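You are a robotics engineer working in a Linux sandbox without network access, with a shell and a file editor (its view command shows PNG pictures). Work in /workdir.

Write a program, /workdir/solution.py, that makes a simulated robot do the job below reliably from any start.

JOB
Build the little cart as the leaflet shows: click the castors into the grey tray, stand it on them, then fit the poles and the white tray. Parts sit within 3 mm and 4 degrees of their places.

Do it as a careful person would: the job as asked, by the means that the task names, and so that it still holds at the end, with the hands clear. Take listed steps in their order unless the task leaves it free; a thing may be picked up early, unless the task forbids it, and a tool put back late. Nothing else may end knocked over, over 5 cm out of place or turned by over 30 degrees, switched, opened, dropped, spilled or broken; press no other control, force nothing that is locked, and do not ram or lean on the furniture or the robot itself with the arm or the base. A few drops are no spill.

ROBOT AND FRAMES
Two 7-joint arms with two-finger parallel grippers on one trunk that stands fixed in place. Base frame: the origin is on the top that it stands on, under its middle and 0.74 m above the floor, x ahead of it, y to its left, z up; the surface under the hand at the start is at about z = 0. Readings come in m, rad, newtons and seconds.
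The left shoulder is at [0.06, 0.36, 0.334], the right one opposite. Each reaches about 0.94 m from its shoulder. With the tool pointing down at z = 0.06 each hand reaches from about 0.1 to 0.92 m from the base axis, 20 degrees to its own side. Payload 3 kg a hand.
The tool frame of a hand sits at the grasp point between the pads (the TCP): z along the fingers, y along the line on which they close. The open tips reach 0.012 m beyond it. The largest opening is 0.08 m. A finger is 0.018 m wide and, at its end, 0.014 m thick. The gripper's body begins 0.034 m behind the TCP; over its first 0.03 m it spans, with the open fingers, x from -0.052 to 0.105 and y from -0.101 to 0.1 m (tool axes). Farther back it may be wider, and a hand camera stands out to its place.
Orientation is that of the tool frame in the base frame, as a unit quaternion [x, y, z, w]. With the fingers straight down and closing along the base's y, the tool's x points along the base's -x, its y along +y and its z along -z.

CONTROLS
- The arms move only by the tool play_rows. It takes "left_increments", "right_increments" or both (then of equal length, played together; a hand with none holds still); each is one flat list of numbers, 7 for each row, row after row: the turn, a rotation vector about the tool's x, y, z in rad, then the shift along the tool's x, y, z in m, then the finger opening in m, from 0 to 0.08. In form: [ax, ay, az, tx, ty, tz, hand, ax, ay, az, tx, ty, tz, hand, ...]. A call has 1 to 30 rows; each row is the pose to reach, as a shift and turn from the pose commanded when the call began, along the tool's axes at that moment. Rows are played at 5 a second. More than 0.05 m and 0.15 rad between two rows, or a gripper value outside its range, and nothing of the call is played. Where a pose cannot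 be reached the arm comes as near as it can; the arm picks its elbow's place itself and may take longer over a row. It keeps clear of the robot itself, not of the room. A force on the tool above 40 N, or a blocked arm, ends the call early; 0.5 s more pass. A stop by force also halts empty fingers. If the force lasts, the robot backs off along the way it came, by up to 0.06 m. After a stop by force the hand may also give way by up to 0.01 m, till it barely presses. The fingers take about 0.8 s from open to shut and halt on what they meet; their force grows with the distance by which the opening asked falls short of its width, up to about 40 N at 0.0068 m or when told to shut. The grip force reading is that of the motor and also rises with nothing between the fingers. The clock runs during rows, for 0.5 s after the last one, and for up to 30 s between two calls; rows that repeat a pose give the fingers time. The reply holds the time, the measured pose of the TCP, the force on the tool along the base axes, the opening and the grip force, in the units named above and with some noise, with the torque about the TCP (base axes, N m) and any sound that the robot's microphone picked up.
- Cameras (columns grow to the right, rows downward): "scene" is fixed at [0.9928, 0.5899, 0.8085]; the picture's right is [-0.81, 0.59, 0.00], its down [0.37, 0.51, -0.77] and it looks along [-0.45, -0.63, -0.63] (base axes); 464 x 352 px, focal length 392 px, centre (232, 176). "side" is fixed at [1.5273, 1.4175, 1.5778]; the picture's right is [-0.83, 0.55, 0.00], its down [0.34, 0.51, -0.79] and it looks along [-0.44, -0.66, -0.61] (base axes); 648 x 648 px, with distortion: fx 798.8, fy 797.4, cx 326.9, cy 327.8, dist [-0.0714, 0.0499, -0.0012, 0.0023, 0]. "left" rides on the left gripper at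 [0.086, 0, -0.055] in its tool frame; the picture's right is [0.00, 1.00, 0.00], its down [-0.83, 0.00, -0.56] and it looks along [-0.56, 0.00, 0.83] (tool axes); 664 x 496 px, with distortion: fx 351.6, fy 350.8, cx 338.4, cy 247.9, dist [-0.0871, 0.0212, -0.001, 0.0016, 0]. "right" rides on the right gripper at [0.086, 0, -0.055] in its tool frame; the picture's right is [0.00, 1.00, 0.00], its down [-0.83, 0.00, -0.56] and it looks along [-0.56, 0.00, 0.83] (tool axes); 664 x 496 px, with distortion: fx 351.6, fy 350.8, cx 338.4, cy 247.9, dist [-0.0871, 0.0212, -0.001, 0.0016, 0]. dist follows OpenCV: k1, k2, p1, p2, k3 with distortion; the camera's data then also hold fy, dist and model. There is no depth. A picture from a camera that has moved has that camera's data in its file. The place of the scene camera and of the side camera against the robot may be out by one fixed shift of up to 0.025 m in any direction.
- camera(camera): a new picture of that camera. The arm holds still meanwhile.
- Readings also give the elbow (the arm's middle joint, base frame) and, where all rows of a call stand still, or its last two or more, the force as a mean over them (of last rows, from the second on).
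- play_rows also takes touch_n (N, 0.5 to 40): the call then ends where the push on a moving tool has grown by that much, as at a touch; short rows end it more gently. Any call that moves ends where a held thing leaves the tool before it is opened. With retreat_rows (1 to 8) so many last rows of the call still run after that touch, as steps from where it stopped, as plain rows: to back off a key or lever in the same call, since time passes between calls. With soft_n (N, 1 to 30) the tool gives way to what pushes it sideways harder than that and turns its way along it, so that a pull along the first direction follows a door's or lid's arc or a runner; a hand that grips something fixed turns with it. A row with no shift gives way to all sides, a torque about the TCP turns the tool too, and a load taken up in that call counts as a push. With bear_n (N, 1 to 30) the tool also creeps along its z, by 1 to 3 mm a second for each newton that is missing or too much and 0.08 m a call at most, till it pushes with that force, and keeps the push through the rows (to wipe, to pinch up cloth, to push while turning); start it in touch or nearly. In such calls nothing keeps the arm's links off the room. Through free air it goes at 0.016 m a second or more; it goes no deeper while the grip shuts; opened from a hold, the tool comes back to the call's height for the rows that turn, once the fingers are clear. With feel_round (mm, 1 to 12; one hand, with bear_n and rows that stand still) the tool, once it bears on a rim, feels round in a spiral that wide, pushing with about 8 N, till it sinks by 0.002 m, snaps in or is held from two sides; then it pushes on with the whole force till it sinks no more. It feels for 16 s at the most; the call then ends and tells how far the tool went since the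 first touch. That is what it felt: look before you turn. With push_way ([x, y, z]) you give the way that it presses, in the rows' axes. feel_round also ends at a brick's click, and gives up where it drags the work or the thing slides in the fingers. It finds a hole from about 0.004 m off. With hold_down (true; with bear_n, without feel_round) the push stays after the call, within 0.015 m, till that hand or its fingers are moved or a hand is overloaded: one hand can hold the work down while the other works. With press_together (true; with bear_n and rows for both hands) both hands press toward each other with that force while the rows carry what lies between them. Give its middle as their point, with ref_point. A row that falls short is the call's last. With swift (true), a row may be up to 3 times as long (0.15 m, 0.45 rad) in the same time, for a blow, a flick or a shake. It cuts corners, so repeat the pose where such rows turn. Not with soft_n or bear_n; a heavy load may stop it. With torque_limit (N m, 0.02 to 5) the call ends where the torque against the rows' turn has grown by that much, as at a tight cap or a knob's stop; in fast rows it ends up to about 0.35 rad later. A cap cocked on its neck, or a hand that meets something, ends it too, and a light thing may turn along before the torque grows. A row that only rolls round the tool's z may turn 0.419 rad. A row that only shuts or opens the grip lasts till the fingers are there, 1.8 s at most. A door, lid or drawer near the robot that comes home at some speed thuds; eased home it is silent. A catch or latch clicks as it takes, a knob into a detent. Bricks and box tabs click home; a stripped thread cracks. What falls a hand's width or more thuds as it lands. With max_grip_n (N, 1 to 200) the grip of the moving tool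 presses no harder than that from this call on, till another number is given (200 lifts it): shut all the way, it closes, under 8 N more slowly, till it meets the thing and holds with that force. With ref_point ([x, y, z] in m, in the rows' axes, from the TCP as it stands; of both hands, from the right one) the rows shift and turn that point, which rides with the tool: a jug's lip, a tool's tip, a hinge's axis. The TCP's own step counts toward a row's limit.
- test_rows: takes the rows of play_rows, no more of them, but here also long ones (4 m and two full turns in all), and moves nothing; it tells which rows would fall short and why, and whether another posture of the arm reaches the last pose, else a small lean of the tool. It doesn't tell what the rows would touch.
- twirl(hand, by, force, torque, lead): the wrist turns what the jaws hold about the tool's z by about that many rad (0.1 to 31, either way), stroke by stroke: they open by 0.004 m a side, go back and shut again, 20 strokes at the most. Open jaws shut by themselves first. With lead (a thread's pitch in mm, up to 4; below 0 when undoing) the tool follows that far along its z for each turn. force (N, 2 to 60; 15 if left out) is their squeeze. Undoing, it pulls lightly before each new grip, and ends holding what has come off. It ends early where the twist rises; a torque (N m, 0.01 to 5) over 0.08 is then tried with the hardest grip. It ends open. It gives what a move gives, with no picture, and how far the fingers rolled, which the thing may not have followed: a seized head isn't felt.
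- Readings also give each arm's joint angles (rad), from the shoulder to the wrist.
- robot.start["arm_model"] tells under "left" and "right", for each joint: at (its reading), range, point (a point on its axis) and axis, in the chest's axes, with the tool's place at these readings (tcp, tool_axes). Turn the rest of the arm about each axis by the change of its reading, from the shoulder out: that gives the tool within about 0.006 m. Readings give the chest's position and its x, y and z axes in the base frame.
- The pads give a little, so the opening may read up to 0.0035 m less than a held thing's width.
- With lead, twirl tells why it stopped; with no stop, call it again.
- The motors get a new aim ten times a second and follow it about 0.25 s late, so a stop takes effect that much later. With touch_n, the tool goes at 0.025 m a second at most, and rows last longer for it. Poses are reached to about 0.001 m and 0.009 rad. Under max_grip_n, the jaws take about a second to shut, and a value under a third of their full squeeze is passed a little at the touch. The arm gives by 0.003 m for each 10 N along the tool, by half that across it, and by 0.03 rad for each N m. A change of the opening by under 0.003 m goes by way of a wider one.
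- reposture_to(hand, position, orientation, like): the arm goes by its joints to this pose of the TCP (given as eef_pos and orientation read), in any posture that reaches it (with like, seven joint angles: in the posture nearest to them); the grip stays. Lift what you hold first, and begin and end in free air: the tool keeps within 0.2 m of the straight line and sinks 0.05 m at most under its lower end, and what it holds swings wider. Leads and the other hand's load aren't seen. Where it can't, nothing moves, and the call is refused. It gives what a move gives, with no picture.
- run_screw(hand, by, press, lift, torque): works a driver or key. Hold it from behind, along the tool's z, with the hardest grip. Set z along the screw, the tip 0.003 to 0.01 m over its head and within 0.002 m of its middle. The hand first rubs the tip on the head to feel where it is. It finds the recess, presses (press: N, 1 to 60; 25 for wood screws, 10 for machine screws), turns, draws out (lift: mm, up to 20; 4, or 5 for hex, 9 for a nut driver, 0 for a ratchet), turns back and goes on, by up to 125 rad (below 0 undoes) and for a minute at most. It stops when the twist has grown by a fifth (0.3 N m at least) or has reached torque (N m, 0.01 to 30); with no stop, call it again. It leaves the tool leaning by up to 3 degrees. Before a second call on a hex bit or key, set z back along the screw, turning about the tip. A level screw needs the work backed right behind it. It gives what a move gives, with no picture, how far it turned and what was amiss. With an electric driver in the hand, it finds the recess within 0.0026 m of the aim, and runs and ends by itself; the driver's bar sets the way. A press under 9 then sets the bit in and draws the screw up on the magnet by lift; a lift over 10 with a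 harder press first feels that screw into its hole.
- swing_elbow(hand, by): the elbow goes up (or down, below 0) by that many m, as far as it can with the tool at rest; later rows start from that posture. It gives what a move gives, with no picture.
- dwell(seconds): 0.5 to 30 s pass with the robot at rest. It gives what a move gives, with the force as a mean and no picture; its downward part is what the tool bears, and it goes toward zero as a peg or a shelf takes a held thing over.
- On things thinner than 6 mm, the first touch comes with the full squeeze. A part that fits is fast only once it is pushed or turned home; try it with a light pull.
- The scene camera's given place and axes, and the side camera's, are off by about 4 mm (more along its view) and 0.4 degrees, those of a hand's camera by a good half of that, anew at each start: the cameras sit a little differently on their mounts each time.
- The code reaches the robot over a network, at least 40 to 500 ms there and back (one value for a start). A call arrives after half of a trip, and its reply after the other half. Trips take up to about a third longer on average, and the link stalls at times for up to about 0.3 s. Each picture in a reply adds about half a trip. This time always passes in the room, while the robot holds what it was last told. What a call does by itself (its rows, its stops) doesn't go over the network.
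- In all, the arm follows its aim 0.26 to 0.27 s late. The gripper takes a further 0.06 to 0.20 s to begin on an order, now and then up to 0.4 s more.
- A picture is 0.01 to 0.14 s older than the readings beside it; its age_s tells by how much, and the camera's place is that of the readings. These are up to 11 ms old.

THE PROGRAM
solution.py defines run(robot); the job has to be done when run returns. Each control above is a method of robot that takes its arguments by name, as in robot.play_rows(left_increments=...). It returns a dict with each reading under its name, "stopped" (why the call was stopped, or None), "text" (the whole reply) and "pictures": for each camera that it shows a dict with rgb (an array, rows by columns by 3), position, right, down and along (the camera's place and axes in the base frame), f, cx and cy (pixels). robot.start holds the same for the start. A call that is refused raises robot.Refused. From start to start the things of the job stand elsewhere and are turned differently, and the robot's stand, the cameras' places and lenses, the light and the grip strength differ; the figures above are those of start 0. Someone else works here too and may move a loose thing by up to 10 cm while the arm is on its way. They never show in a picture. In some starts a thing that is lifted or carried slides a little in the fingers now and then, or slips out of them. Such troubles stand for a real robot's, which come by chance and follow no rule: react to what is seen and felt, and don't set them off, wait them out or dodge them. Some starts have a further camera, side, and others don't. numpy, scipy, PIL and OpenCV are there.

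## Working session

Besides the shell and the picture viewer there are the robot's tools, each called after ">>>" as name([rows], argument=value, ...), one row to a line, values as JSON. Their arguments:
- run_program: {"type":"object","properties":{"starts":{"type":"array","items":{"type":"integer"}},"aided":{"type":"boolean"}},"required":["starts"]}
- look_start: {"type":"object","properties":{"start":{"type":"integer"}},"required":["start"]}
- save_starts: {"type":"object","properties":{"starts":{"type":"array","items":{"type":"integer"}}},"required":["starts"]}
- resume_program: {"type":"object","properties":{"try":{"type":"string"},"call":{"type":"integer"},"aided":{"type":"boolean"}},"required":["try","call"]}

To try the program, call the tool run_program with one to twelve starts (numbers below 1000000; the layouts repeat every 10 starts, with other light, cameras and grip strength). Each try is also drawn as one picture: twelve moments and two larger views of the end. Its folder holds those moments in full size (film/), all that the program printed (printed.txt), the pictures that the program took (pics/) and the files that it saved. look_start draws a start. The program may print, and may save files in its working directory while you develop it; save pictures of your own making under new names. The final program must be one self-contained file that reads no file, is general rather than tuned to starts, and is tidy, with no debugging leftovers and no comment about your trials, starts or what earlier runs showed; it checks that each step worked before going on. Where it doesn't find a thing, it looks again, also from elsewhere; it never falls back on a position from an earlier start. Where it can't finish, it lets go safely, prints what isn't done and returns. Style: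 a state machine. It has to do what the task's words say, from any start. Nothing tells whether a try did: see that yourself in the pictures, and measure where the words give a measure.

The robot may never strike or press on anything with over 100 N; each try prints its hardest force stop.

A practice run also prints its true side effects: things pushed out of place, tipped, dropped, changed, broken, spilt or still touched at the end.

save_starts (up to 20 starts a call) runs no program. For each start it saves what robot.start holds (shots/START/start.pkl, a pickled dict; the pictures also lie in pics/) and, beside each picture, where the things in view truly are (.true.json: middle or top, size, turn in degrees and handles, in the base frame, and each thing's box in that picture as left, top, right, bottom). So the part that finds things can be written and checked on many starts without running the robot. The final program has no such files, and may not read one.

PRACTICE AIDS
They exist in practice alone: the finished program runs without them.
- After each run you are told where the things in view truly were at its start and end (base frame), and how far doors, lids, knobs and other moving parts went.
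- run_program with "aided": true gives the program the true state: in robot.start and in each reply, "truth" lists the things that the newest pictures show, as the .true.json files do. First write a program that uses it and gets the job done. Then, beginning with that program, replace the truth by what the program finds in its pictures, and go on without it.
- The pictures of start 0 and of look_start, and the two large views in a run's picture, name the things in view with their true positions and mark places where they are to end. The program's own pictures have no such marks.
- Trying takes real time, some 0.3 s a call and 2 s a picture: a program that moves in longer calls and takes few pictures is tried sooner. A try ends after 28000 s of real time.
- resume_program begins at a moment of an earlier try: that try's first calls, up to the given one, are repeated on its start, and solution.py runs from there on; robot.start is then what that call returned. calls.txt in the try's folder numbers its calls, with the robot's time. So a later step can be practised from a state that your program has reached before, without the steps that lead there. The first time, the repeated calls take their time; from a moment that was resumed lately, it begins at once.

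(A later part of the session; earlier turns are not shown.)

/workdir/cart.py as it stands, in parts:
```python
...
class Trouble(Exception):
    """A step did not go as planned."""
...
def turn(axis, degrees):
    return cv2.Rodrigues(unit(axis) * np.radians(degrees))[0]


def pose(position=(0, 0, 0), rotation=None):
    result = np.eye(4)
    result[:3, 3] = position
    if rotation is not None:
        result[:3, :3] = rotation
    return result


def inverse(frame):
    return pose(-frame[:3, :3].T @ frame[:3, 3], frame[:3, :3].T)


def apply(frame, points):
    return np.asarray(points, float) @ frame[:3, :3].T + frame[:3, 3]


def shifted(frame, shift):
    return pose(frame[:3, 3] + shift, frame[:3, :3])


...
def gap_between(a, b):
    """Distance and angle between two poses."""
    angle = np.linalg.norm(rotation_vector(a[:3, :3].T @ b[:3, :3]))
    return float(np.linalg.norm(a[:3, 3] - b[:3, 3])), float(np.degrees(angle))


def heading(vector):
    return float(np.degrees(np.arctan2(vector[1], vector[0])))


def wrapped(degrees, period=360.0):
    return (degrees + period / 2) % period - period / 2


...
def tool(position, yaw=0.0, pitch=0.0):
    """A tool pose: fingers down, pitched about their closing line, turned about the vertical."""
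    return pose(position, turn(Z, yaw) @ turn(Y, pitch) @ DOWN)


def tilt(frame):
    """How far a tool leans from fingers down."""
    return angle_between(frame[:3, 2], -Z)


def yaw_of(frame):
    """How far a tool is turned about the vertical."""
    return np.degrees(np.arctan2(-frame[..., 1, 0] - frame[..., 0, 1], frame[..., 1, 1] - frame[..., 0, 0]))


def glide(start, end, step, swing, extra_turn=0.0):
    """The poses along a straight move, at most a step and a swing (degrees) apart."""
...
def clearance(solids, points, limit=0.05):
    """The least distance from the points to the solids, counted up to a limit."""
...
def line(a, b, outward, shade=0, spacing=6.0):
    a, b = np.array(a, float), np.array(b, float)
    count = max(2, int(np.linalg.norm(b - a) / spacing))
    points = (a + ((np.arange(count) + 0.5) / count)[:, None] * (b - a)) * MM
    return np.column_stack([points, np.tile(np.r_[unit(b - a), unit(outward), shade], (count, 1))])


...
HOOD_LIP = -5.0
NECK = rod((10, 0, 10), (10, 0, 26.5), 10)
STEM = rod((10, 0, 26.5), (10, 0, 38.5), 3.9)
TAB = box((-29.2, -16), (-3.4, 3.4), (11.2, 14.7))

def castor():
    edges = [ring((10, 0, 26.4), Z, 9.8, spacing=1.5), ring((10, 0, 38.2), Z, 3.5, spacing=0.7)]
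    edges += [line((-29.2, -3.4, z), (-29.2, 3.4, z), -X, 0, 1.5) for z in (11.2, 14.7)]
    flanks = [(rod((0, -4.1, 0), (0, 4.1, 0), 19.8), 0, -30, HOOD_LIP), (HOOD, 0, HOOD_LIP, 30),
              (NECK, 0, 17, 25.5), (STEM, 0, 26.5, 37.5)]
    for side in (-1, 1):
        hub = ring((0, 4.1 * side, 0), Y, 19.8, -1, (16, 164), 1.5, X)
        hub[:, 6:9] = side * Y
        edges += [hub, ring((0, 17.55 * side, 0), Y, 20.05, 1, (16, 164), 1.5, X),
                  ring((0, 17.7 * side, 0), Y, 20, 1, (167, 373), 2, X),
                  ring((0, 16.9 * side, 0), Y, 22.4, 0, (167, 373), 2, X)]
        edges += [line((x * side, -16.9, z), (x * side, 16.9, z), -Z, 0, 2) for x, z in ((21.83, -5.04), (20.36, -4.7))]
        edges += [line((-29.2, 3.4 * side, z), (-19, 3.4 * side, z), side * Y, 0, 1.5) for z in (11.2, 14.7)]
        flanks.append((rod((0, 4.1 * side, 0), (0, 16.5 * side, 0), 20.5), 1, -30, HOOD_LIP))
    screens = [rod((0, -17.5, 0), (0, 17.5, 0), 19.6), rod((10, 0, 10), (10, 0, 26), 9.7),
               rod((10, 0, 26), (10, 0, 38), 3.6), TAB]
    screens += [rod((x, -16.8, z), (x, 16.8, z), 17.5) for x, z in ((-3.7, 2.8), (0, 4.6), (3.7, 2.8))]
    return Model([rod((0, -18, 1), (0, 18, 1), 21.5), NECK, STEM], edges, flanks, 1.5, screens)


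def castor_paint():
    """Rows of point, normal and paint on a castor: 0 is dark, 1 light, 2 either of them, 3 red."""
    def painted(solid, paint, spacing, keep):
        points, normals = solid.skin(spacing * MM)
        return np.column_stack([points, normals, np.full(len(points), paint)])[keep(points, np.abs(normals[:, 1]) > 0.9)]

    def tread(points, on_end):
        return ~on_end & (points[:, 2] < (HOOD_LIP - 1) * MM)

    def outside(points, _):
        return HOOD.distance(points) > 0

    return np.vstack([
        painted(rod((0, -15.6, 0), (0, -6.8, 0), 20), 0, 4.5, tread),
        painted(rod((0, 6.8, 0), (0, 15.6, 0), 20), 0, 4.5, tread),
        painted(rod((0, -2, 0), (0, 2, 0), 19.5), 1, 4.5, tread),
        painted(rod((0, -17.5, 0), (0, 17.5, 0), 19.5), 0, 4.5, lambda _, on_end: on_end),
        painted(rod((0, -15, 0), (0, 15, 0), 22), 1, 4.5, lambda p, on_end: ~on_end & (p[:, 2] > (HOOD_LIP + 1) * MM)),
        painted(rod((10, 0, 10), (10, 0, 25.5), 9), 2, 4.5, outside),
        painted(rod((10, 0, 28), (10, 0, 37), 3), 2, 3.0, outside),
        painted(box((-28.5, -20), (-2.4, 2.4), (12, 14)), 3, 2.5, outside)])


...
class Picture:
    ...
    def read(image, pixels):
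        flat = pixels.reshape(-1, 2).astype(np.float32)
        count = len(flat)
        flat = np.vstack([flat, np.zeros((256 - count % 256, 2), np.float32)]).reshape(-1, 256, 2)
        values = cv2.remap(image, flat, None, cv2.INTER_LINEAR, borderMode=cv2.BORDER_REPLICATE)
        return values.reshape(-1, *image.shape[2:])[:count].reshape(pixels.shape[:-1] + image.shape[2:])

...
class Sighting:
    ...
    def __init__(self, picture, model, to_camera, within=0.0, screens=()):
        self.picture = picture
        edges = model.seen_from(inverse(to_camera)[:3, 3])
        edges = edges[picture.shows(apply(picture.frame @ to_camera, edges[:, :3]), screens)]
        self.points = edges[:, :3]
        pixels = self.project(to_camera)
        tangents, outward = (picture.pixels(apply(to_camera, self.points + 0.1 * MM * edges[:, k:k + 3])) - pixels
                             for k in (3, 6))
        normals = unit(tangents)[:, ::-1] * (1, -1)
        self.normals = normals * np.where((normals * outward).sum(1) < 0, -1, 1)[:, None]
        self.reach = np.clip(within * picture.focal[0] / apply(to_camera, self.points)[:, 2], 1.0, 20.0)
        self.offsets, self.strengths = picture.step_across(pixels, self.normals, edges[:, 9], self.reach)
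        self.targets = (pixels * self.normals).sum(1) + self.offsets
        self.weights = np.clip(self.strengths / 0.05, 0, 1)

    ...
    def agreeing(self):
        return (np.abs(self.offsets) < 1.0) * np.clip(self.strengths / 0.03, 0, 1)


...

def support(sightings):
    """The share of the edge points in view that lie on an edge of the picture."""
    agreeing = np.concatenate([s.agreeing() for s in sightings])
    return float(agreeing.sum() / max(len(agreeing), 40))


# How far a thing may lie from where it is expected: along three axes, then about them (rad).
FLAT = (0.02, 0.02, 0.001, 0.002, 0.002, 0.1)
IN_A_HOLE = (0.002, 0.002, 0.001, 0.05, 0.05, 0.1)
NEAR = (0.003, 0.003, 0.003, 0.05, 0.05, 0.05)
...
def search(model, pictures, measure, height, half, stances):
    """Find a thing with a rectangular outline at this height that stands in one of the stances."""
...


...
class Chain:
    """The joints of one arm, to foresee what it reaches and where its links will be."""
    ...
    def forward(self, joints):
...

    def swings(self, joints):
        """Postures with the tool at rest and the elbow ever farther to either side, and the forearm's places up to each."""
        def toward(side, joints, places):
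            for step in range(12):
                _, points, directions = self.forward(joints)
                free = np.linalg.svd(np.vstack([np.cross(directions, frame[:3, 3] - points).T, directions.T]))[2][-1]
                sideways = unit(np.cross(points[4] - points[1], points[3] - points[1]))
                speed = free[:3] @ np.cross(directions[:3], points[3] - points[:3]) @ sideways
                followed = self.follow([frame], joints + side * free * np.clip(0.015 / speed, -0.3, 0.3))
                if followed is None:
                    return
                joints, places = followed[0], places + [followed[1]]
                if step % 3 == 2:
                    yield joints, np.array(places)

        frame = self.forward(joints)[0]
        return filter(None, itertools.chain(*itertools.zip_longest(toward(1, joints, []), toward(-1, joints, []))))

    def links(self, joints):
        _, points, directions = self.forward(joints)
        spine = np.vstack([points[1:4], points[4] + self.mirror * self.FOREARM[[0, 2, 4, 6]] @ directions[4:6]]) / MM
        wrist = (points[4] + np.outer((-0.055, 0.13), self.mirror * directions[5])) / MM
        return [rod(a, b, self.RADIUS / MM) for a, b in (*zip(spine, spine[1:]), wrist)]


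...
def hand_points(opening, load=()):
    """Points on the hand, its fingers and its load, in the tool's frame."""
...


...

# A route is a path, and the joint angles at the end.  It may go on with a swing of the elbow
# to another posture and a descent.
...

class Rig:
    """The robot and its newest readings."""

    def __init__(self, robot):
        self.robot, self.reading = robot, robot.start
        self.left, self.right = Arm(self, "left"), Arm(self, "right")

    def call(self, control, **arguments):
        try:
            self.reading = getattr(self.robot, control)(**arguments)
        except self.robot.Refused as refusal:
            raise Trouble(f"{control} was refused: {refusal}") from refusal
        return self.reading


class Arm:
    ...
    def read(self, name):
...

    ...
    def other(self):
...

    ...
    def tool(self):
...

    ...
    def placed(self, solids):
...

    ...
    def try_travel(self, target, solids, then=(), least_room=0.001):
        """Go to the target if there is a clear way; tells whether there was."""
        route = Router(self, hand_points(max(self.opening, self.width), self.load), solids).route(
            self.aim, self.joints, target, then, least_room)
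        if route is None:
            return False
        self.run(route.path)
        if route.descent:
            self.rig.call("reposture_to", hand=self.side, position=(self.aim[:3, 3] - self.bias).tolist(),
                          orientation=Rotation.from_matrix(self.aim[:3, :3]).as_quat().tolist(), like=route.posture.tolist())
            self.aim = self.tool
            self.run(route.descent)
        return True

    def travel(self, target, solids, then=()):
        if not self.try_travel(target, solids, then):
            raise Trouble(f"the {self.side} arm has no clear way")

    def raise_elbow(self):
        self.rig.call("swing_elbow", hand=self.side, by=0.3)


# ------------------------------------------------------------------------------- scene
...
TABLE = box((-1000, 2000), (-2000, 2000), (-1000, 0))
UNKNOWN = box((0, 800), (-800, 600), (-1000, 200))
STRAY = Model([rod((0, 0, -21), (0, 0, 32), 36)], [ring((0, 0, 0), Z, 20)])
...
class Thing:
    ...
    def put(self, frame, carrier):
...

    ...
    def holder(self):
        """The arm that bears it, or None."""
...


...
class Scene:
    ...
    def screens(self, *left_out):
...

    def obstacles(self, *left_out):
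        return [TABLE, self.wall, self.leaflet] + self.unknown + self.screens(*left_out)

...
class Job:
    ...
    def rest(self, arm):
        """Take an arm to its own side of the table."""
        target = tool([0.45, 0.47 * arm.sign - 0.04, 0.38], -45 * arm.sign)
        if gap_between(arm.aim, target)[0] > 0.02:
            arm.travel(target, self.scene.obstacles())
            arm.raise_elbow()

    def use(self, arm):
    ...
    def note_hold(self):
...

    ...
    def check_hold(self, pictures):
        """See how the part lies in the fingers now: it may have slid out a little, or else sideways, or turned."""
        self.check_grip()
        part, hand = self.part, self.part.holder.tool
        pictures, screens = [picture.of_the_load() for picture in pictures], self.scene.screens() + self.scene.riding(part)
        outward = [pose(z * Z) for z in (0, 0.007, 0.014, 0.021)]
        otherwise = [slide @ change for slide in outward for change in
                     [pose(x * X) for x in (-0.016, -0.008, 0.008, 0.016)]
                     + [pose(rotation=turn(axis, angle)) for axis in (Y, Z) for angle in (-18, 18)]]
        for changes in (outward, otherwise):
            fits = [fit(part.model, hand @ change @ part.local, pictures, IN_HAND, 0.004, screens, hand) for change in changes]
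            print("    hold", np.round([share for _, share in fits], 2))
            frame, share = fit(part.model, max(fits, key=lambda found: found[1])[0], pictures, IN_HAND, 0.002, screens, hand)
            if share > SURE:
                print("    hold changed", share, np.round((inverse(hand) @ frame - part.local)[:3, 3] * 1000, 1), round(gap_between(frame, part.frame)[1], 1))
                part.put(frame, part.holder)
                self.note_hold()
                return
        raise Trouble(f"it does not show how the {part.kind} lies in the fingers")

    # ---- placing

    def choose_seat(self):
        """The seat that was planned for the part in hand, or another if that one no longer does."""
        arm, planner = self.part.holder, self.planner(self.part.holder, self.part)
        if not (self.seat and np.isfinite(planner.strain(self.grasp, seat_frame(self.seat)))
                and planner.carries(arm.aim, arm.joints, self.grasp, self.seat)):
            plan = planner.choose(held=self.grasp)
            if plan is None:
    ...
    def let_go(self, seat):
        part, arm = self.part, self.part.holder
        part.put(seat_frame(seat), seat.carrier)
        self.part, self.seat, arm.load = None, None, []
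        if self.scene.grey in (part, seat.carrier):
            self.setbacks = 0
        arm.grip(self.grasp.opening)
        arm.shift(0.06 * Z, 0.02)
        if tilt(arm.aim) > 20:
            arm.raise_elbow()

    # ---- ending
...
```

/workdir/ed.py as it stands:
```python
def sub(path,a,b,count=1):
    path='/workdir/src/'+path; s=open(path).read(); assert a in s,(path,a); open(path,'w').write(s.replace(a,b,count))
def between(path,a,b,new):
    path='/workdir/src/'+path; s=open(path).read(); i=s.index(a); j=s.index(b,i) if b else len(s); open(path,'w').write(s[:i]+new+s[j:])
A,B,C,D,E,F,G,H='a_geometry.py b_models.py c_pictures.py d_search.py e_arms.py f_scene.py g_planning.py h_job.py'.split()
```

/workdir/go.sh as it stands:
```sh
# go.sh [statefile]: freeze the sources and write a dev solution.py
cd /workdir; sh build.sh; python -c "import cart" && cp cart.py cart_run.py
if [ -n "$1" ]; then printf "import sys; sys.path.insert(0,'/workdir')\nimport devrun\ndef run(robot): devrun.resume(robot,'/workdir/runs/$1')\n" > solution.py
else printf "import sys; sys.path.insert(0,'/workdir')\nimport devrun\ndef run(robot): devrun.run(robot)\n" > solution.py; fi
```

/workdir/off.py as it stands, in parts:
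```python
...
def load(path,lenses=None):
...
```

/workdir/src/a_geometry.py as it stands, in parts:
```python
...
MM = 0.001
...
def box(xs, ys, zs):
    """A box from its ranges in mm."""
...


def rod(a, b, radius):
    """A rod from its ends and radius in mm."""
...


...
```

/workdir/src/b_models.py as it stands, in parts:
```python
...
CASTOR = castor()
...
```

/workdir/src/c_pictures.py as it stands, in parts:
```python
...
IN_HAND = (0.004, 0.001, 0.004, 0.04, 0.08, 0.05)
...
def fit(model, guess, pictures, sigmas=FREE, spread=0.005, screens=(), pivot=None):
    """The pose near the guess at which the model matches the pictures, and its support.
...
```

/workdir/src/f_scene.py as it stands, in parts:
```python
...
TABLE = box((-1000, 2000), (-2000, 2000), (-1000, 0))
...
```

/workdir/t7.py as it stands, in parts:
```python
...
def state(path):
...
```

```bash
cd /workdir && cp -r src /tmp/src_ctx6_begin && cat > e3.py <<'EOF'
from ed import *
between(E,'    def swings(self, joints):','    def links(self, joints):','''    def postures(self, target):
        """Fresh joint angles that reach a pose: with the elbow up, then ever farther to either side."""
        for swing in (0.0, 0.6, -0.6, 1.2, -1.2):
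            joints = np.array([-0.6 * swing, 0.3, swing, 1.8, 0.0, 1.25, 0.0])
            frame, points, directions = self.forward(joints)
            aside = heading(target[:3, 3] - 0.2 * target[:3, 2] - points[0]) - heading(frame[:3, 3] - points[0])
            joints[0] += np.radians(aside) * np.sign(directions[0, 2])
            frame, _, directions = self.forward(joints)
            joints[6] = np.radians(wrapped(yaw_of(target) - yaw_of(frame))) * np.sign(directions[6, 2])
            joints = np.clip(joints, self.low, self.high)
            followed = self.follow(glide(self.forward(joints)[0], target, 0.1, 25), joints)
            if followed:
                yield followed[0]

    def forearm(self, joints):
        _, points, directions = self.forward(joints)
        return points[4] + self.mirror * self.FOREARM @ directions[4:6]

    @staticmethod
    def at_ease(joints):
        """Whether the shoulder and the forearm are not twisted far."""
        return bool((np.abs(joints[[0, 2, 4]]) < (1.6, 1.4, 2.0)).all())

''')
between(E,'# A route is a path','class Rig:','''def postures_between(first, last, step):
    return np.linspace(first, last, int(np.abs(last - first).max() / step) + 2)[1:]


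# A route is a path, and the joint angles at the end.  It may go on with a move of the joints
# to another posture and a descent.
Route = namedtuple("Route", "path joints posture descent", defaults=(None, None))


class Router:
    """Finds ways among the solids for an arm and for some points that ride on its tool."""

    MARGIN = 0.022
    DESCENT_STEP = 0.011
    HIGHEST = 0.56

    def __init__(self, arm, points, solids):
        self.chain, self.points = arm.chain, points
        self.solids = solids + arm.other.solids + arm.other.placed(arm.other.load)

    def room(self, poses):
        return clearance(self.solids, np.array([apply(frame, self.points) for frame in poses]), 0.03)

    def forearm_clear(self, places):
        return clearance(self.solids, places, 0.1) > Chain.RADIUS + 0.01

    def follow(self, path, joints, watched):
        """The joint angles after a path, if the forearm is clear at the watched poses; else None."""
        followed = self.chain.follow(path, joints)
        return followed[0] if followed and self.forearm_clear(followed[1][watched:]) else None

    def clear(self, path, end):
        """Whether a path to or from a tight place comes no nearer to anything than that end of it must."""
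        return self.room(path) > min(0.008, self.room([end])) - 0.002

    def uprights(self, start, target, step):
        """For ever greater heights: the way up from the start and the way down to the target, while both are clear."""
        for height in np.arange(max(start[2, 3], target[2, 3]), self.HIGHEST, step):
            lifted, above = (shifted(end, (height - end[2, 3]) * Z) for end in (start, target))
            rise, descent = glide(start, lifted, 0.02, 7), [above] + glide(above, target, self.DESCENT_STEP, 7)
            if min(self.room([lifted]), self.room([above])) >= self.MARGIN:
                if not (self.clear(rise, start) and self.clear(descent, target)):
                    return
                yield rise, descent

    @staticmethod
    def crossings(start, end, extra_turn):
        """Level ways between two poses: straight, or round a corner with the turn before or after it."""
        yield glide(start, end, 0.03, 6, extra_turn)
        way = end[:3, 3] - start[:3, 3]
        for leg in (way * X, way * Y) if np.linalg.norm(way) > 0.08 else ():
            for corner, turns in ((shifted(start, leg), (0, extra_turn)), (shifted(end, leg - way), (extra_turn, 0))):
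                yield glide(start, corner, 0.03, 6, turns[0]) + glide(corner, end, 0.03, 6, turns[1])

    def direct(self, start, joints, target, then):
        """The lowest way up, across and down to the target, after which the further poses are reached."""
        spin = wrapped(yaw_of(target) - yaw_of(start))
        for extra_turn in (0.0, -360.0 * np.sign(spin)):
            if self.follow(glide(start, target, 0.1, 30, extra_turn) + then, joints, -1 - len(then)) is None:
                continue
            ways = ((rise, across + descent[1:]) for rise, descent in self.uprights(start, target, 0.02)
                    for across in self.crossings(rise[-1], descent[0], extra_turn) if self.room(across) >= self.MARGIN)
            for rise, onward in itertools.islice(ways, 8):
                reached = self.follow(rise + onward + then, joints, len(rise))
                if reached is not None:
                    return Route(rise + onward, reached)
        return None

    def by_the_joints(self, start, joints, target, then):
        """A way that goes up as far as the arm follows, swings into a fresh posture, and comes down."""
        for posture in self.chain.postures(target):
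            reached = self.follow([target] + then, posture, 0)
            for rise, descent in self.uprights(start, target, 0.06) if reached is not None else ():
                last = self.follow(descent[::-1], posture, 0)
                if last is None:
                    break
                while not (first := self.chain.follow(rise, joints)):
                    rise.pop()
                swing = postures_between(first[0], last, 0.06)
                if (self.room([self.chain.forward(on_the_way)[0] for on_the_way in swing]) >= self.MARGIN
                        and self.forearm_clear(np.array([self.chain.forearm(on_the_way) for on_the_way in swing]))):
                    return Route(rise, reached, last, descent)
        return None

    def route(self, start, joints, target, then=(), least_room=0.001):
        """A direct way if it leaves the arm at ease, or else one by the joints; or None."""
        if self.room([target]) < least_room:
            return None
        direct = self.direct(start, joints, target, list(then))
        if direct and self.chain.at_ease(direct.joints):
            return direct
        return self.by_the_joints(start, joints, target, list(then)) or direct


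''')
between(E,'        if route.descent:\n','    def travel(self','''        if route.descent:
            for posture in postures_between(self.joints, route.posture, 0.8)[:-1]:
                self.swing_to(self.chain.forward(posture)[0], posture)
            self.swing_to(route.descent[0], route.posture)
            self.run(route.descent)
        return True

    def swing_to(self, frame, posture):
        reply = self.rig.call("reposture_to", hand=self.side, position=(frame[:3, 3] - self.bias).tolist(),
                              orientation=Rotation.from_matrix(frame[:3, :3]).as_quat().tolist(), like=posture.tolist())
        self.aim = self.tool
        if reply["stopped"]:
            raise Trouble(f"the {self.side} arm stopped: {reply['stopped']}")

''')
between(E,'\n    def raise_elbow(self):',None,'\n\n')
sub(H,'''            arm.travel(target, self.scene.obstacles())
            arm.raise_elbow()
''','''            arm.travel(target, self.scene.obstacles())
''')
sub(H,'''        if tilt(arm.aim) > 20:
            arm.raise_elbow()
''','')
sub(F,'UNKNOWN = box(','TRUNK = box((-300, 130), (-250, 250), (0, 450))\nUNKNOWN = box(')
sub(F,'[TABLE, self.wall, self.leaflet]','[TABLE, TRUNK, self.wall, self.leaflet]')
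# support
sub(C,'''        self.reach = np.clip(within * picture.focal[0] / apply(to_camera, self.points)[:, 2], 1.0, 20.0)
''','''        scale = picture.focal[0] / apply(to_camera, self.points)[:, 2]
        self.reach, self.tolerance = np.clip(within * scale, 1.0, 20.0), np.maximum(0.45 * MM * scale, 1.0)
        self.lengths = np.minimum(np.linalg.norm(tangents, axis=1) / (0.1 * MM * scale), 1.0)
''')
sub(C,'self.weights = np.clip(self.strengths / 0.05, 0, 1)','self.weights = self.lengths * np.clip(self.strengths / 0.05, 0, 1)')
sub(C,'(np.abs(self.offsets) < 1.0)','(np.abs(self.offsets) < self.tolerance)')
between(C,'def support(sightings):','\n\n# How far a thing','''def support(sightings):
    """The share of the edges in view that lie on an edge of the picture."""
    return float(sum(s.lengths @ s.agreeing() for s in sightings) / max(sum(s.lengths.sum() for s in sightings), 32))
''')
sub(B,'NECK = rod((10, 0, 10), (10, 0, 26.5), 10)','NECK = rod((10, 0, 10), (10, 0, 26.5), 10.3)')
sub(B,'TAB = box((-29.2, -16), (-3.4, 3.4), (11.2, 14.7))','TAB = box((-29.2, -16), (-3.5, 3.5), (12, 15.8))')
sub(B,'line((-29.2, -3.4, z), (-29.2, 3.4, z), -X, 0, 1.5) for z in (11.2, 14.7)','line((-29.2, -3.5, z), (-29.2, 3.5, z), -X, 0, 1.5) for z in (12, 15.8)')
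sub(B,'line((-29.2, 3.4 * side, z), (-19, 3.4 * side, z), side * Y, 0, 1.5) for z in (11.2, 14.7)','line((-29.2, 3.5 * side, z), (-19, 3.5 * side, z), side * Y, 0, 1.5) for z in (12, 15.8)')
sub(B,'box((-28.5, -20), (-2.4, 2.4), (12, 14))','box((-28.5, -20), (-2.4, 2.4), (13, 15))')
EOF
python e3.py && cat > t19.py <<'EOF'
from t7 import *
import re
def rest(arm): return tool([0.45, 0.47 * arm.sign - 0.04, 0.38], -45 * arm.sign)
for run,side in (('021_start2','left'),('021_start4','right'),('021_start1','right'),('021_start5','right'),('021_start6','right')):
    tr=open(f'runs/{run}/trace.txt').read(); m=re.search(r'has no clear way\n== recover call (\d+)',tr) or re.search(r'has no clear way\n== finish call (\d+)',tr)
    job=state(f'{run}/state{m.group(1)}.pkl'); arm=getattr(job,side); print(run,m.group(1),job.part and job.part.kind,arm.joints); job.scene.unknown=[]
    t=time.time(); R=Router(arm,hand_points(max(arm.opening,arm.width),arm.load),job.scene.obstacles()); r=R.route(arm.aim,arm.joints,rest(arm))
    print('  ',r and (len(r.path),r.joints,r.posture,r.descent and len(r.descent)),round(time.time()-t,2))
    for q in arm.chain.postures(rest(arm)): print('     ',q)
print(arm.chain.low,arm.chain.high)
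EOF
python t19.py
```

```text
021_start2 152 None [ 2.826 -1.164 -1.84   1.754 -1.176  1.274 -0.262]
   (12, array([-0.1782, -0.5016, -0.0001,  2.4473, -0.0001,  1.1956, -0.9639]), array([-0.1782, -0.5016, -0.0001,  2.4473, -0.0001,  1.1956, -0.9639]), 2) 0.56
      [-0.1782 -0.5016 -0.0001  2.4473 -0.0001  1.1956 -0.9639]
      [-0.8167 -0.5953  0.5457  2.436   0.3119  1.2452 -1.2388]
      [ 0.4603 -0.5952 -0.5459  2.4359 -0.3121  1.2452 -0.6891]
      [-1.2304 -0.8136  0.8388  2.4081  0.5828  1.3836 -1.4823]
      [ 0.8745 -0.8137 -0.8392  2.4078 -0.5833  1.3838 -0.4453]
021_start4 132 None [ 0.199 -0.539 -1.222  3.002 -0.314  1.192  0.539]
   (0, array([ 0.2738, -0.5168, -0.558 ,  2.3827, -0.2855,  1.2206, -0.9093]), array([ 0.2738, -0.5168, -0.558 ,  2.3827, -0.2855,  1.2206, -0.9093]), 2) 1.88
      [-0.3672 -0.4311 -0.      2.3889  0.      1.1838 -1.1526]
      [-1.0082 -0.5168  0.558   2.3827  0.2855  1.2207 -1.3959]
      [ 0.2738 -0.5168 -0.558   2.3827 -0.2855  1.2206 -0.9093]
      [-1.4631 -0.7517  0.8892  2.3521  0.5726  1.3596 -1.6482]
      [ 0.7288 -0.7518 -0.8893  2.3521 -0.5726  1.3596 -0.6569]
021_start1 85 castor [ 1.108  0.908 -0.93   2.03  -0.195  0.787  2.028]
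   (15, array([-0.367 , -0.43  ,  0.0002,  2.3881, -0.0001,  1.1834, -1.1519]), array([-0.367 , -0.43  ,  0.0002,  2.3881, -0.0001,  1.1834, -1.1519]), 2) 0.27
      [-0.367  -0.43    0.0002  2.3881 -0.0001  1.1834 -1.1519]
      [-1.0082 -0.5155  0.5585  2.3818  0.2849  1.2202 -1.3948]
      [ 0.2742 -0.5155 -0.5582  2.382  -0.2851  1.2201 -0.9091]
      [-1.4638 -0.7507  0.8903  2.3512  0.5723  1.3591 -1.6474]
      [ 0.7296 -0.7507 -0.8899  2.3515 -0.5725  1.359  -0.6566]
021_start5 179 None [-0.716  0.394  1.326  1.721 -0.515  1.518 -0.614]
   (1, array([-0.3672, -0.4311,  0.0001,  2.3887,  0.0001,  1.1839, -1.1525]), array([-0.3672, -0.4351,  0.0001,  2.3726,  0.0001,  1.204 , -1.1525]), 2) 0.08
      [-0.3672 -0.4311  0.0001  2.3887  0.0001  1.1839 -1.1525]
      [-1.0083 -0.5168  0.5582  2.3825  0.2856  1.2208 -1.3958]
      [ 0.2738 -0.5167 -0.558   2.3825 -0.2854  1.2207 -0.9093]
      [-1.4632 -0.7518  0.8893  2.3518  0.5727  1.3598 -1.6481]
      [ 0.729  -0.7517 -0.8894  2.3518 -0.5726  1.3597 -0.6569]
021_start6 188 None [-0.667 -0.105  0.051  2.69  -0.429  0.639  1.782]
   (40, array([ 0.1208, -0.4763, -0.4294,  2.3833, -0.2059,  1.2042, -0.976 ]), None, None) 0.08
      [-0.3676 -0.4301 -0.0003  2.3884 -0.0002  1.1833 -1.1531]
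      [-1.0088 -0.5156  0.5582  2.3823  0.285   1.22   -1.396 ]
      [ 0.2736 -0.5157 -0.5587  2.3822 -0.2853  1.22   -0.9101]
      [-1.4643 -0.7508  0.89    2.3517  0.5724  1.3589 -1.6485]
      [ 0.729  -0.751  -0.8903  2.3515 -0.5728  1.359  -0.6576]
[-2.8023 -1.6679 -2.8023  0.1647 -2.8023 -0.516  -3.5877] [2.8023 1.6679 2.8023 2.9769 2.8023 3.0641 2.0169]
```

```bash
cd /workdir && cat > e4.py <<'EOF'
from ed import *
sub(E,"joints = np.array([-0.6 * swing, 0.3, swing, 1.8, 0.0, 1.25, 0.0])","joints = np.array([-0.6 * swing, 0.3, swing, 1.8, 0.0, 1.25, (self.low[6] + self.high[6]) / 2])")
sub(E,"joints[6] = np.radians(wrapped","joints[6] += np.radians(wrapped")
EOF
python e4.py && cat > t20.py <<'EOF'
from t7 import *
import re
cal=pickle.load(open('v/cal21.pkl','rb')); ims=[]
for s in range(1,7):
    run=f'021_start{s}'; tr=open(f'runs/{run}/trace.txt').read()
    pics,_=load(run,cal[run])
    for call,k in re.findall(r'== place call (\d+) pic (\d+)',tr):
        k=int(k); j=state(f'{run}/state{call}.pkl')
        if j.part.kind!='castor' or k>=len(pics) or pics[k].tag!='place' or pics[k].hand!=j.part.holder.side: continue
        p=pics[k]; sc=j.scene
        out=[]
        for ch in [pose(),pose(0.007*Z),pose(rotation=turn(Y,18)),pose(rotation=turn(Y,-18)),pose(rotation=turn(Z,18)),pose(0.008*X),pose(-0.008*X)]:
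            c,s2=fit(CASTOR,p.tool@ch@j.part.local,[p],IN_HAND,0.004,sc.screens(),p.tool); d=gap_between(c,p.tool@j.part.local); out.append(f'{s2:.2f}({d[0]*1000:.0f},{d[1]:.0f})')
        print(s,k,np.round(j.part.local[:3,2],1),*out)
EOF
python t20.py
```

```text
1 16 [-0.  0.  1.] 0.89(1,1) 0.89(2,1) 0.70(1,19) 0.67(1,19) 0.72(2,8) 0.89(1,1) 0.89(2,1)
1 19 [0.2 0.  1. ] 0.94(1,1) 0.94(1,1) 0.94(1,2) 0.94(1,0) 0.69(3,12) 0.93(1,1) 0.94(1,1)
1 26 [0.8 0.  0.6] 0.82(1,1) 0.82(1,1) 0.66(1,23) 0.67(1,19) 0.55(3,11) 0.82(1,1) 0.59(4,1)
2 16 [-0. -0.  1.] 0.85(2,1) 0.85(2,1) 0.81(2,11) 0.79(2,3) 0.52(3,10) 0.84(1,0) 0.71(2,7)
2 19 [ 0. -0.  1.] 0.88(2,1) 0.87(2,0) 0.69(2,21) 0.64(2,18) 0.59(3,9) 0.87(1,1) 0.86(2,2)
2 22 [ 0.2 -0.   1. ] 0.90(1,1) 0.90(2,1) 0.81(1,1) 0.82(1,2) 0.50(3,13) 0.88(1,2) 0.89(2,1)
2 25 [0.2 0.  1. ] 0.87(2,1) 0.87(2,1) 0.61(2,19) 0.84(2,1) 0.52(3,12) 0.86(2,0) 0.87(2,1)
2 30 [0.2 0.  1. ] 0.87(2,0) 0.87(2,0) 0.63(2,19) 0.84(2,1) 0.57(3,12) 0.87(2,0) 0.86(2,0)
3 16 [-0.  0.  1.] 0.88(2,1) 0.50(5,4) 0.68(2,21) 0.67(1,21) 0.61(2,9) 0.87(1,1) 0.87(2,1)
3 21 [-0.  0.  1.] 0.87(1,0) 0.88(1,0) 0.71(1,21) 0.63(1,18) 0.65(2,9) 0.86(1,0) 0.86(1,0)
3 26 [ 0.2 -0.   1. ] 0.94(1,1) 0.57(4,9) 0.76(1,10) 0.46(2,18) 0.53(3,12) 0.94(0,1) 0.93(1,1)
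3 33 [-0.9  0.   0.3] 0.81(2,1) 0.76(2,1) 0.67(1,18) 0.79(1,13) 0.49(3,11) 0.74(2,1) 0.75(2,1)
3 36 [0.8 0.  0.6] 0.83(1,0) 0.83(1,0) 0.72(1,28) 0.65(1,19) 0.57(3,12) 0.83(1,0) 0.55(6,4)
3 41 [ 0.8 -0.   0.6] 0.83(1,0) 0.84(1,0) 0.74(1,28) 0.66(1,18) 0.57(3,12) 0.82(1,0) 0.51(6,4)
3 44 [0.8 0.  0.6] 0.83(1,0) 0.84(1,0) 0.70(1,28) 0.66(1,19) 0.56(3,12) 0.82(1,0) 0.53(7,5)
3 47 [0.8 0.  0.6] 0.80(1,1) 0.48(7,1) 0.70(1,27) 0.66(1,19) 0.53(3,12) 0.80(1,0) 0.55(6,0)
3 54 [0.8 0.  0.6] 0.82(1,0) 0.50(8,1) 0.72(1,27) 0.68(1,19) 0.53(3,13) 0.63(3,3) 0.54(6,3)
3 58 [0.8 0.  0.6] 0.80(1,1) 0.47(6,7) 0.71(2,27) 0.65(1,19) 0.53(3,12) 0.61(4,4) 0.56(6,1)
3 61 [0.8 0.  0.6] 0.83(1,0) 0.83(1,0) 0.72(1,28) 0.64(1,19) 0.54(3,12) 0.82(1,0) 0.51(6,5)
3 68 [0.8 0.  0.6] 0.84(1,0) 0.84(1,0) 0.71(1,28) 0.65(1,19) 0.51(3,13) 0.84(1,0) 0.52(7,5)
4 21 [-0.2  0.   1. ] 0.93(1,1) 0.60(6,9) 0.89(2,9) 0.58(3,19) 0.57(3,10) 0.93(1,1) 0.82(3,1)
4 24 [ 0.2 -0.   1. ] 0.87(2,1) 0.87(2,1) 0.80(1,0) 0.83(1,2) 0.48(3,13) 0.85(1,1) 0.85(2,1)
4 27 [0.2 0.  1. ] 0.92(1,1) 0.93(1,1) 0.92(2,0) 0.93(1,1) 0.61(3,13) 0.91(1,1) 0.92(1,1)
5 16 [ 0. -0.  1.] 0.91(2,1) 0.91(2,1) 0.69(2,18) 0.86(2,8) 0.67(3,9) 0.92(2,1) 0.91(2,2)
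5 19 [ 0.2 -0.   1. ] 0.87(1,0) 0.88(1,0) 0.88(1,0) 0.85(1,1) 0.56(3,13) 0.87(1,0) 0.87(1,0)
5 26 [ 0.8 -0.   0.6] 0.79(2,1) 0.79(2,1) 0.74(2,28) 0.81(1,1) 0.57(8,18) 0.79(1,1) 0.54(8,1)
5 31 [ 0.8 -0.   0.6] 0.78(2,1) 0.75(2,1) 0.74(3,26) 0.77(2,2) 0.47(5,19) 0.77(2,1) 0.55(8,0)
5 34 [ 0.7 -0.   0.7] 0.78(2,5) 0.54(4,6) 0.78(2,7) 0.67(2,15) 0.54(3,20) 0.55(2,4) 0.81(2,5)
5 37 [ 0.7 -0.   0.8] 0.78(2,9) 0.45(5,5) 0.75(2,11) 0.56(2,16) 0.51(6,22) 0.48(6,1) 0.79(2,9)
5 44 [ 0.5 -0.   0.8] 0.68(3,5) 0.48(4,10) 0.78(2,19) 0.54(1,21) 0.43(4,18) 0.50(4,10) 0.79(3,16)
5 47 [0.8 0.  0.6] 0.79(2,1) 0.80(2,1) 0.76(3,26) 0.75(2,2) 0.50(5,17) 0.64(3,2) 0.64(3,17)
5 50 [ 0.3 -0.   1. ] 0.55(2,8) 0.36(9,1) 0.77(2,31) 0.54(2,18) 0.43(5,20) 0.48(3,3) 0.54(3,2)
6 20 [0. 0. 1.] 0.86(2,1) 0.85(2,1) 0.83(1,1) 0.81(2,4) 0.49(3,11) 0.88(1,1) 0.86(2,1)
6 25 [-0.  0.  1.] 0.84(2,0) 0.84(2,0) 0.86(2,1) 0.81(2,3) 0.51(3,11) 0.85(2,0) 0.81(1,5)
6 30 [0. 0. 1.] 0.89(2,1) 0.89(2,1) 0.70(2,21) 0.61(2,18) 0.65(2,8) 0.88(2,1) 0.88(2,1)
6 33 [ 0.2 -0.   1. ] 0.91(2,1) 0.91(2,1) 0.60(2,18) 0.88(2,2) 0.55(3,13) 0.90(2,1) 0.90(2,1)
```

```bash
cd /workdir && cat > e5.py <<'EOF'
from ed import *
between(H,'        for changes in (outward, otherwise):','    # ---- placing','''        fits = []
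        for changes, enough in ((outward[:1], 0.8), (outward[1:], 0.74), (otherwise, 0.58)):
            fits += [fit(part.model, hand @ change @ part.local, pictures, IN_HAND, 0.004, screens, hand) for change in changes]
            best = max(fits, key=lambda found: found[1] - gap_between(found[0], part.frame)[1] / 300)[0]
            frame, share = fit(part.model, best, pictures, IN_HAND, 0.002, screens, hand)
            print("    hold", len(fits), round(share, 2), np.round((inverse(hand) @ frame - part.local)[:3, 3] * 1000, 1), round(gap_between(frame, part.frame)[1], 1))
            if share > enough:
                part.put(frame, part.holder)
                self.note_hold()
                return
        raise Trouble(f"it does not show how the {part.kind} lies in the fingers")

''')
EOF
python e5.py && sh go.sh && cat setbacks
```

```text
4
```

>>> run_program(starts=[2,3])

```text
start 2: the program ran to its end; ended at 610 s after 233 calls; force stops 0; side effects: none; picture: runs/022_start2/film.png
truly, at the start (base frame, m): grey cart tray middle [0.483, -0.058, 0.021], turned 84.0 degrees; cart pole middle [0.465, -0.443, 0.099], turned 0.0 degrees; cart pole middle [0.465, -0.363, 0.099], turned 0.0 degrees; cart pole middle [0.395, -0.443, 0.099], turned 0.0 degrees; cart pole middle [0.395, -0.363, 0.099], turned 0.0 degrees; white cart tray middle [0.567, 0.244, 0.021], turned 4.0 degrees; castor middle [0.615, -0.443, 0.043], turned 90.0 degrees; castor middle [0.615, -0.363, 0.043], turned 90.0 degrees; castor middle [0.535, -0.443, 0.043], turned 90.0 degrees; castor middle [0.535, -0.363, 0.043], turned 90.0 degrees; cart parts board middle [0.51, -0.403, 0.02], turned 90.0 degrees
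truly, at the end (base frame, m): grey cart tray middle [0.478, -0.069, 0.068], turned -91.0 degrees; cart pole middle [0.401, 0.055, 0.155], turned -1.0 degrees; cart pole middle [0.399, -0.191, 0.155], turned 0.0 degrees; cart pole middle [0.557, 0.054, 0.155], turned -1.0 degrees; cart pole middle [0.555, -0.192, 0.155], turned -1.0 degrees; white cart tray middle [0.567, 0.244, 0.021], turned 4.0 degrees; castor middle [0.389, -0.191, 0.03], turned -90.0 degrees; castor middle [0.391, 0.055, 0.03], turned -90.0 degrees; castor middle [0.545, -0.192, 0.03], turned -91.0 degrees; castor middle [0.547, 0.054, 0.03], turned -90.0 degrees; cart parts board middle [0.51, -0.403, 0.02], turned 90.0 degrees
fetch_pole: the left arm has no clear way; fetch_white_tray: there is no way to take a white tray; fetch_white_tray: there is no way to take a white tray; fetch_white_tray: there is no way to take a white tray; fetch_white_tray: there is no way to take a white tray; fetch_white_tray: there is no way to take a white tray; Not done: fitting the white tray. | t 609.6 calls 233

start 3: the program ran to its end; ended at 558 s after 179 calls; force stops 0; side effects: none; picture: runs/022_start3/film.png
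truly, at the start (base frame, m): grey cart tray middle [0.489, -0.087, 0.021], turned 90.0 degrees; cart pole middle [0.465, -0.443, 0.099], turned 0.0 degrees; cart pole middle [0.465, -0.363, 0.099], turned 0.0 degrees; cart pole middle [0.395, -0.443, 0.099], turned 0.0 degrees; cart pole middle [0.395, -0.363, 0.099], turned 0.0 degrees; white cart tray middle [0.531, 0.264, 0.021], turned 124.0 degrees; castor middle [0.615, -0.443, 0.043], turned 90.0 degrees; castor middle [0.328, -0.358, 0.016], turned -99.0 degrees; castor middle [0.535, -0.443, 0.043], turned 90.0 degrees; castor middle [0.547, -0.617, 0.021], turned -146.0 degrees; cart parts board middle [0.51, -0.403, 0.02], turned 90.0 degrees; cart leaflet middle [0.161, -0.069, 0.133], turned 89.0 degrees
truly, at the end (base frame, m): grey cart tray middle [0.488, -0.087, 0.021], turned 91.0 degrees; cart pole middle [0.465, -0.443, 0.099], turned 0.0 degrees; cart pole middle [0.465, -0.363, 0.099], turned 0.0 degrees; cart pole middle [0.395, -0.443, 0.099], turned 0.0 degrees; cart pole middle [0.395, -0.363, 0.099], turned 0.0 degrees; white cart tray middle [0.531, 0.264, 0.021], turned 124.0 degrees; castor middle [0.398, 0.035, 0.06], turned 90.0 degrees; castor middle [0.328, -0.358, 0.016], turned -99.0 degrees; castor middle [0.401, -0.211, 0.06], turned 91.0 degrees; castor middle [0.554, 0.037, 0.06], turned 91.0 degrees; cart parts board middle [0.51, -0.403, 0.02], turned 90.0 degrees
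fetch_castor: there is no way to take a castor; fetch_castor: there is no way to take a castor; fetch_castor: there is no way to take a castor; fetch_castor: there is no way to take a castor; fetch_castor: there is no way to take a castor; Not done: clicking in the castors, standing the grey tray on its castors, fitting the pole | t 558.0 calls 179
```

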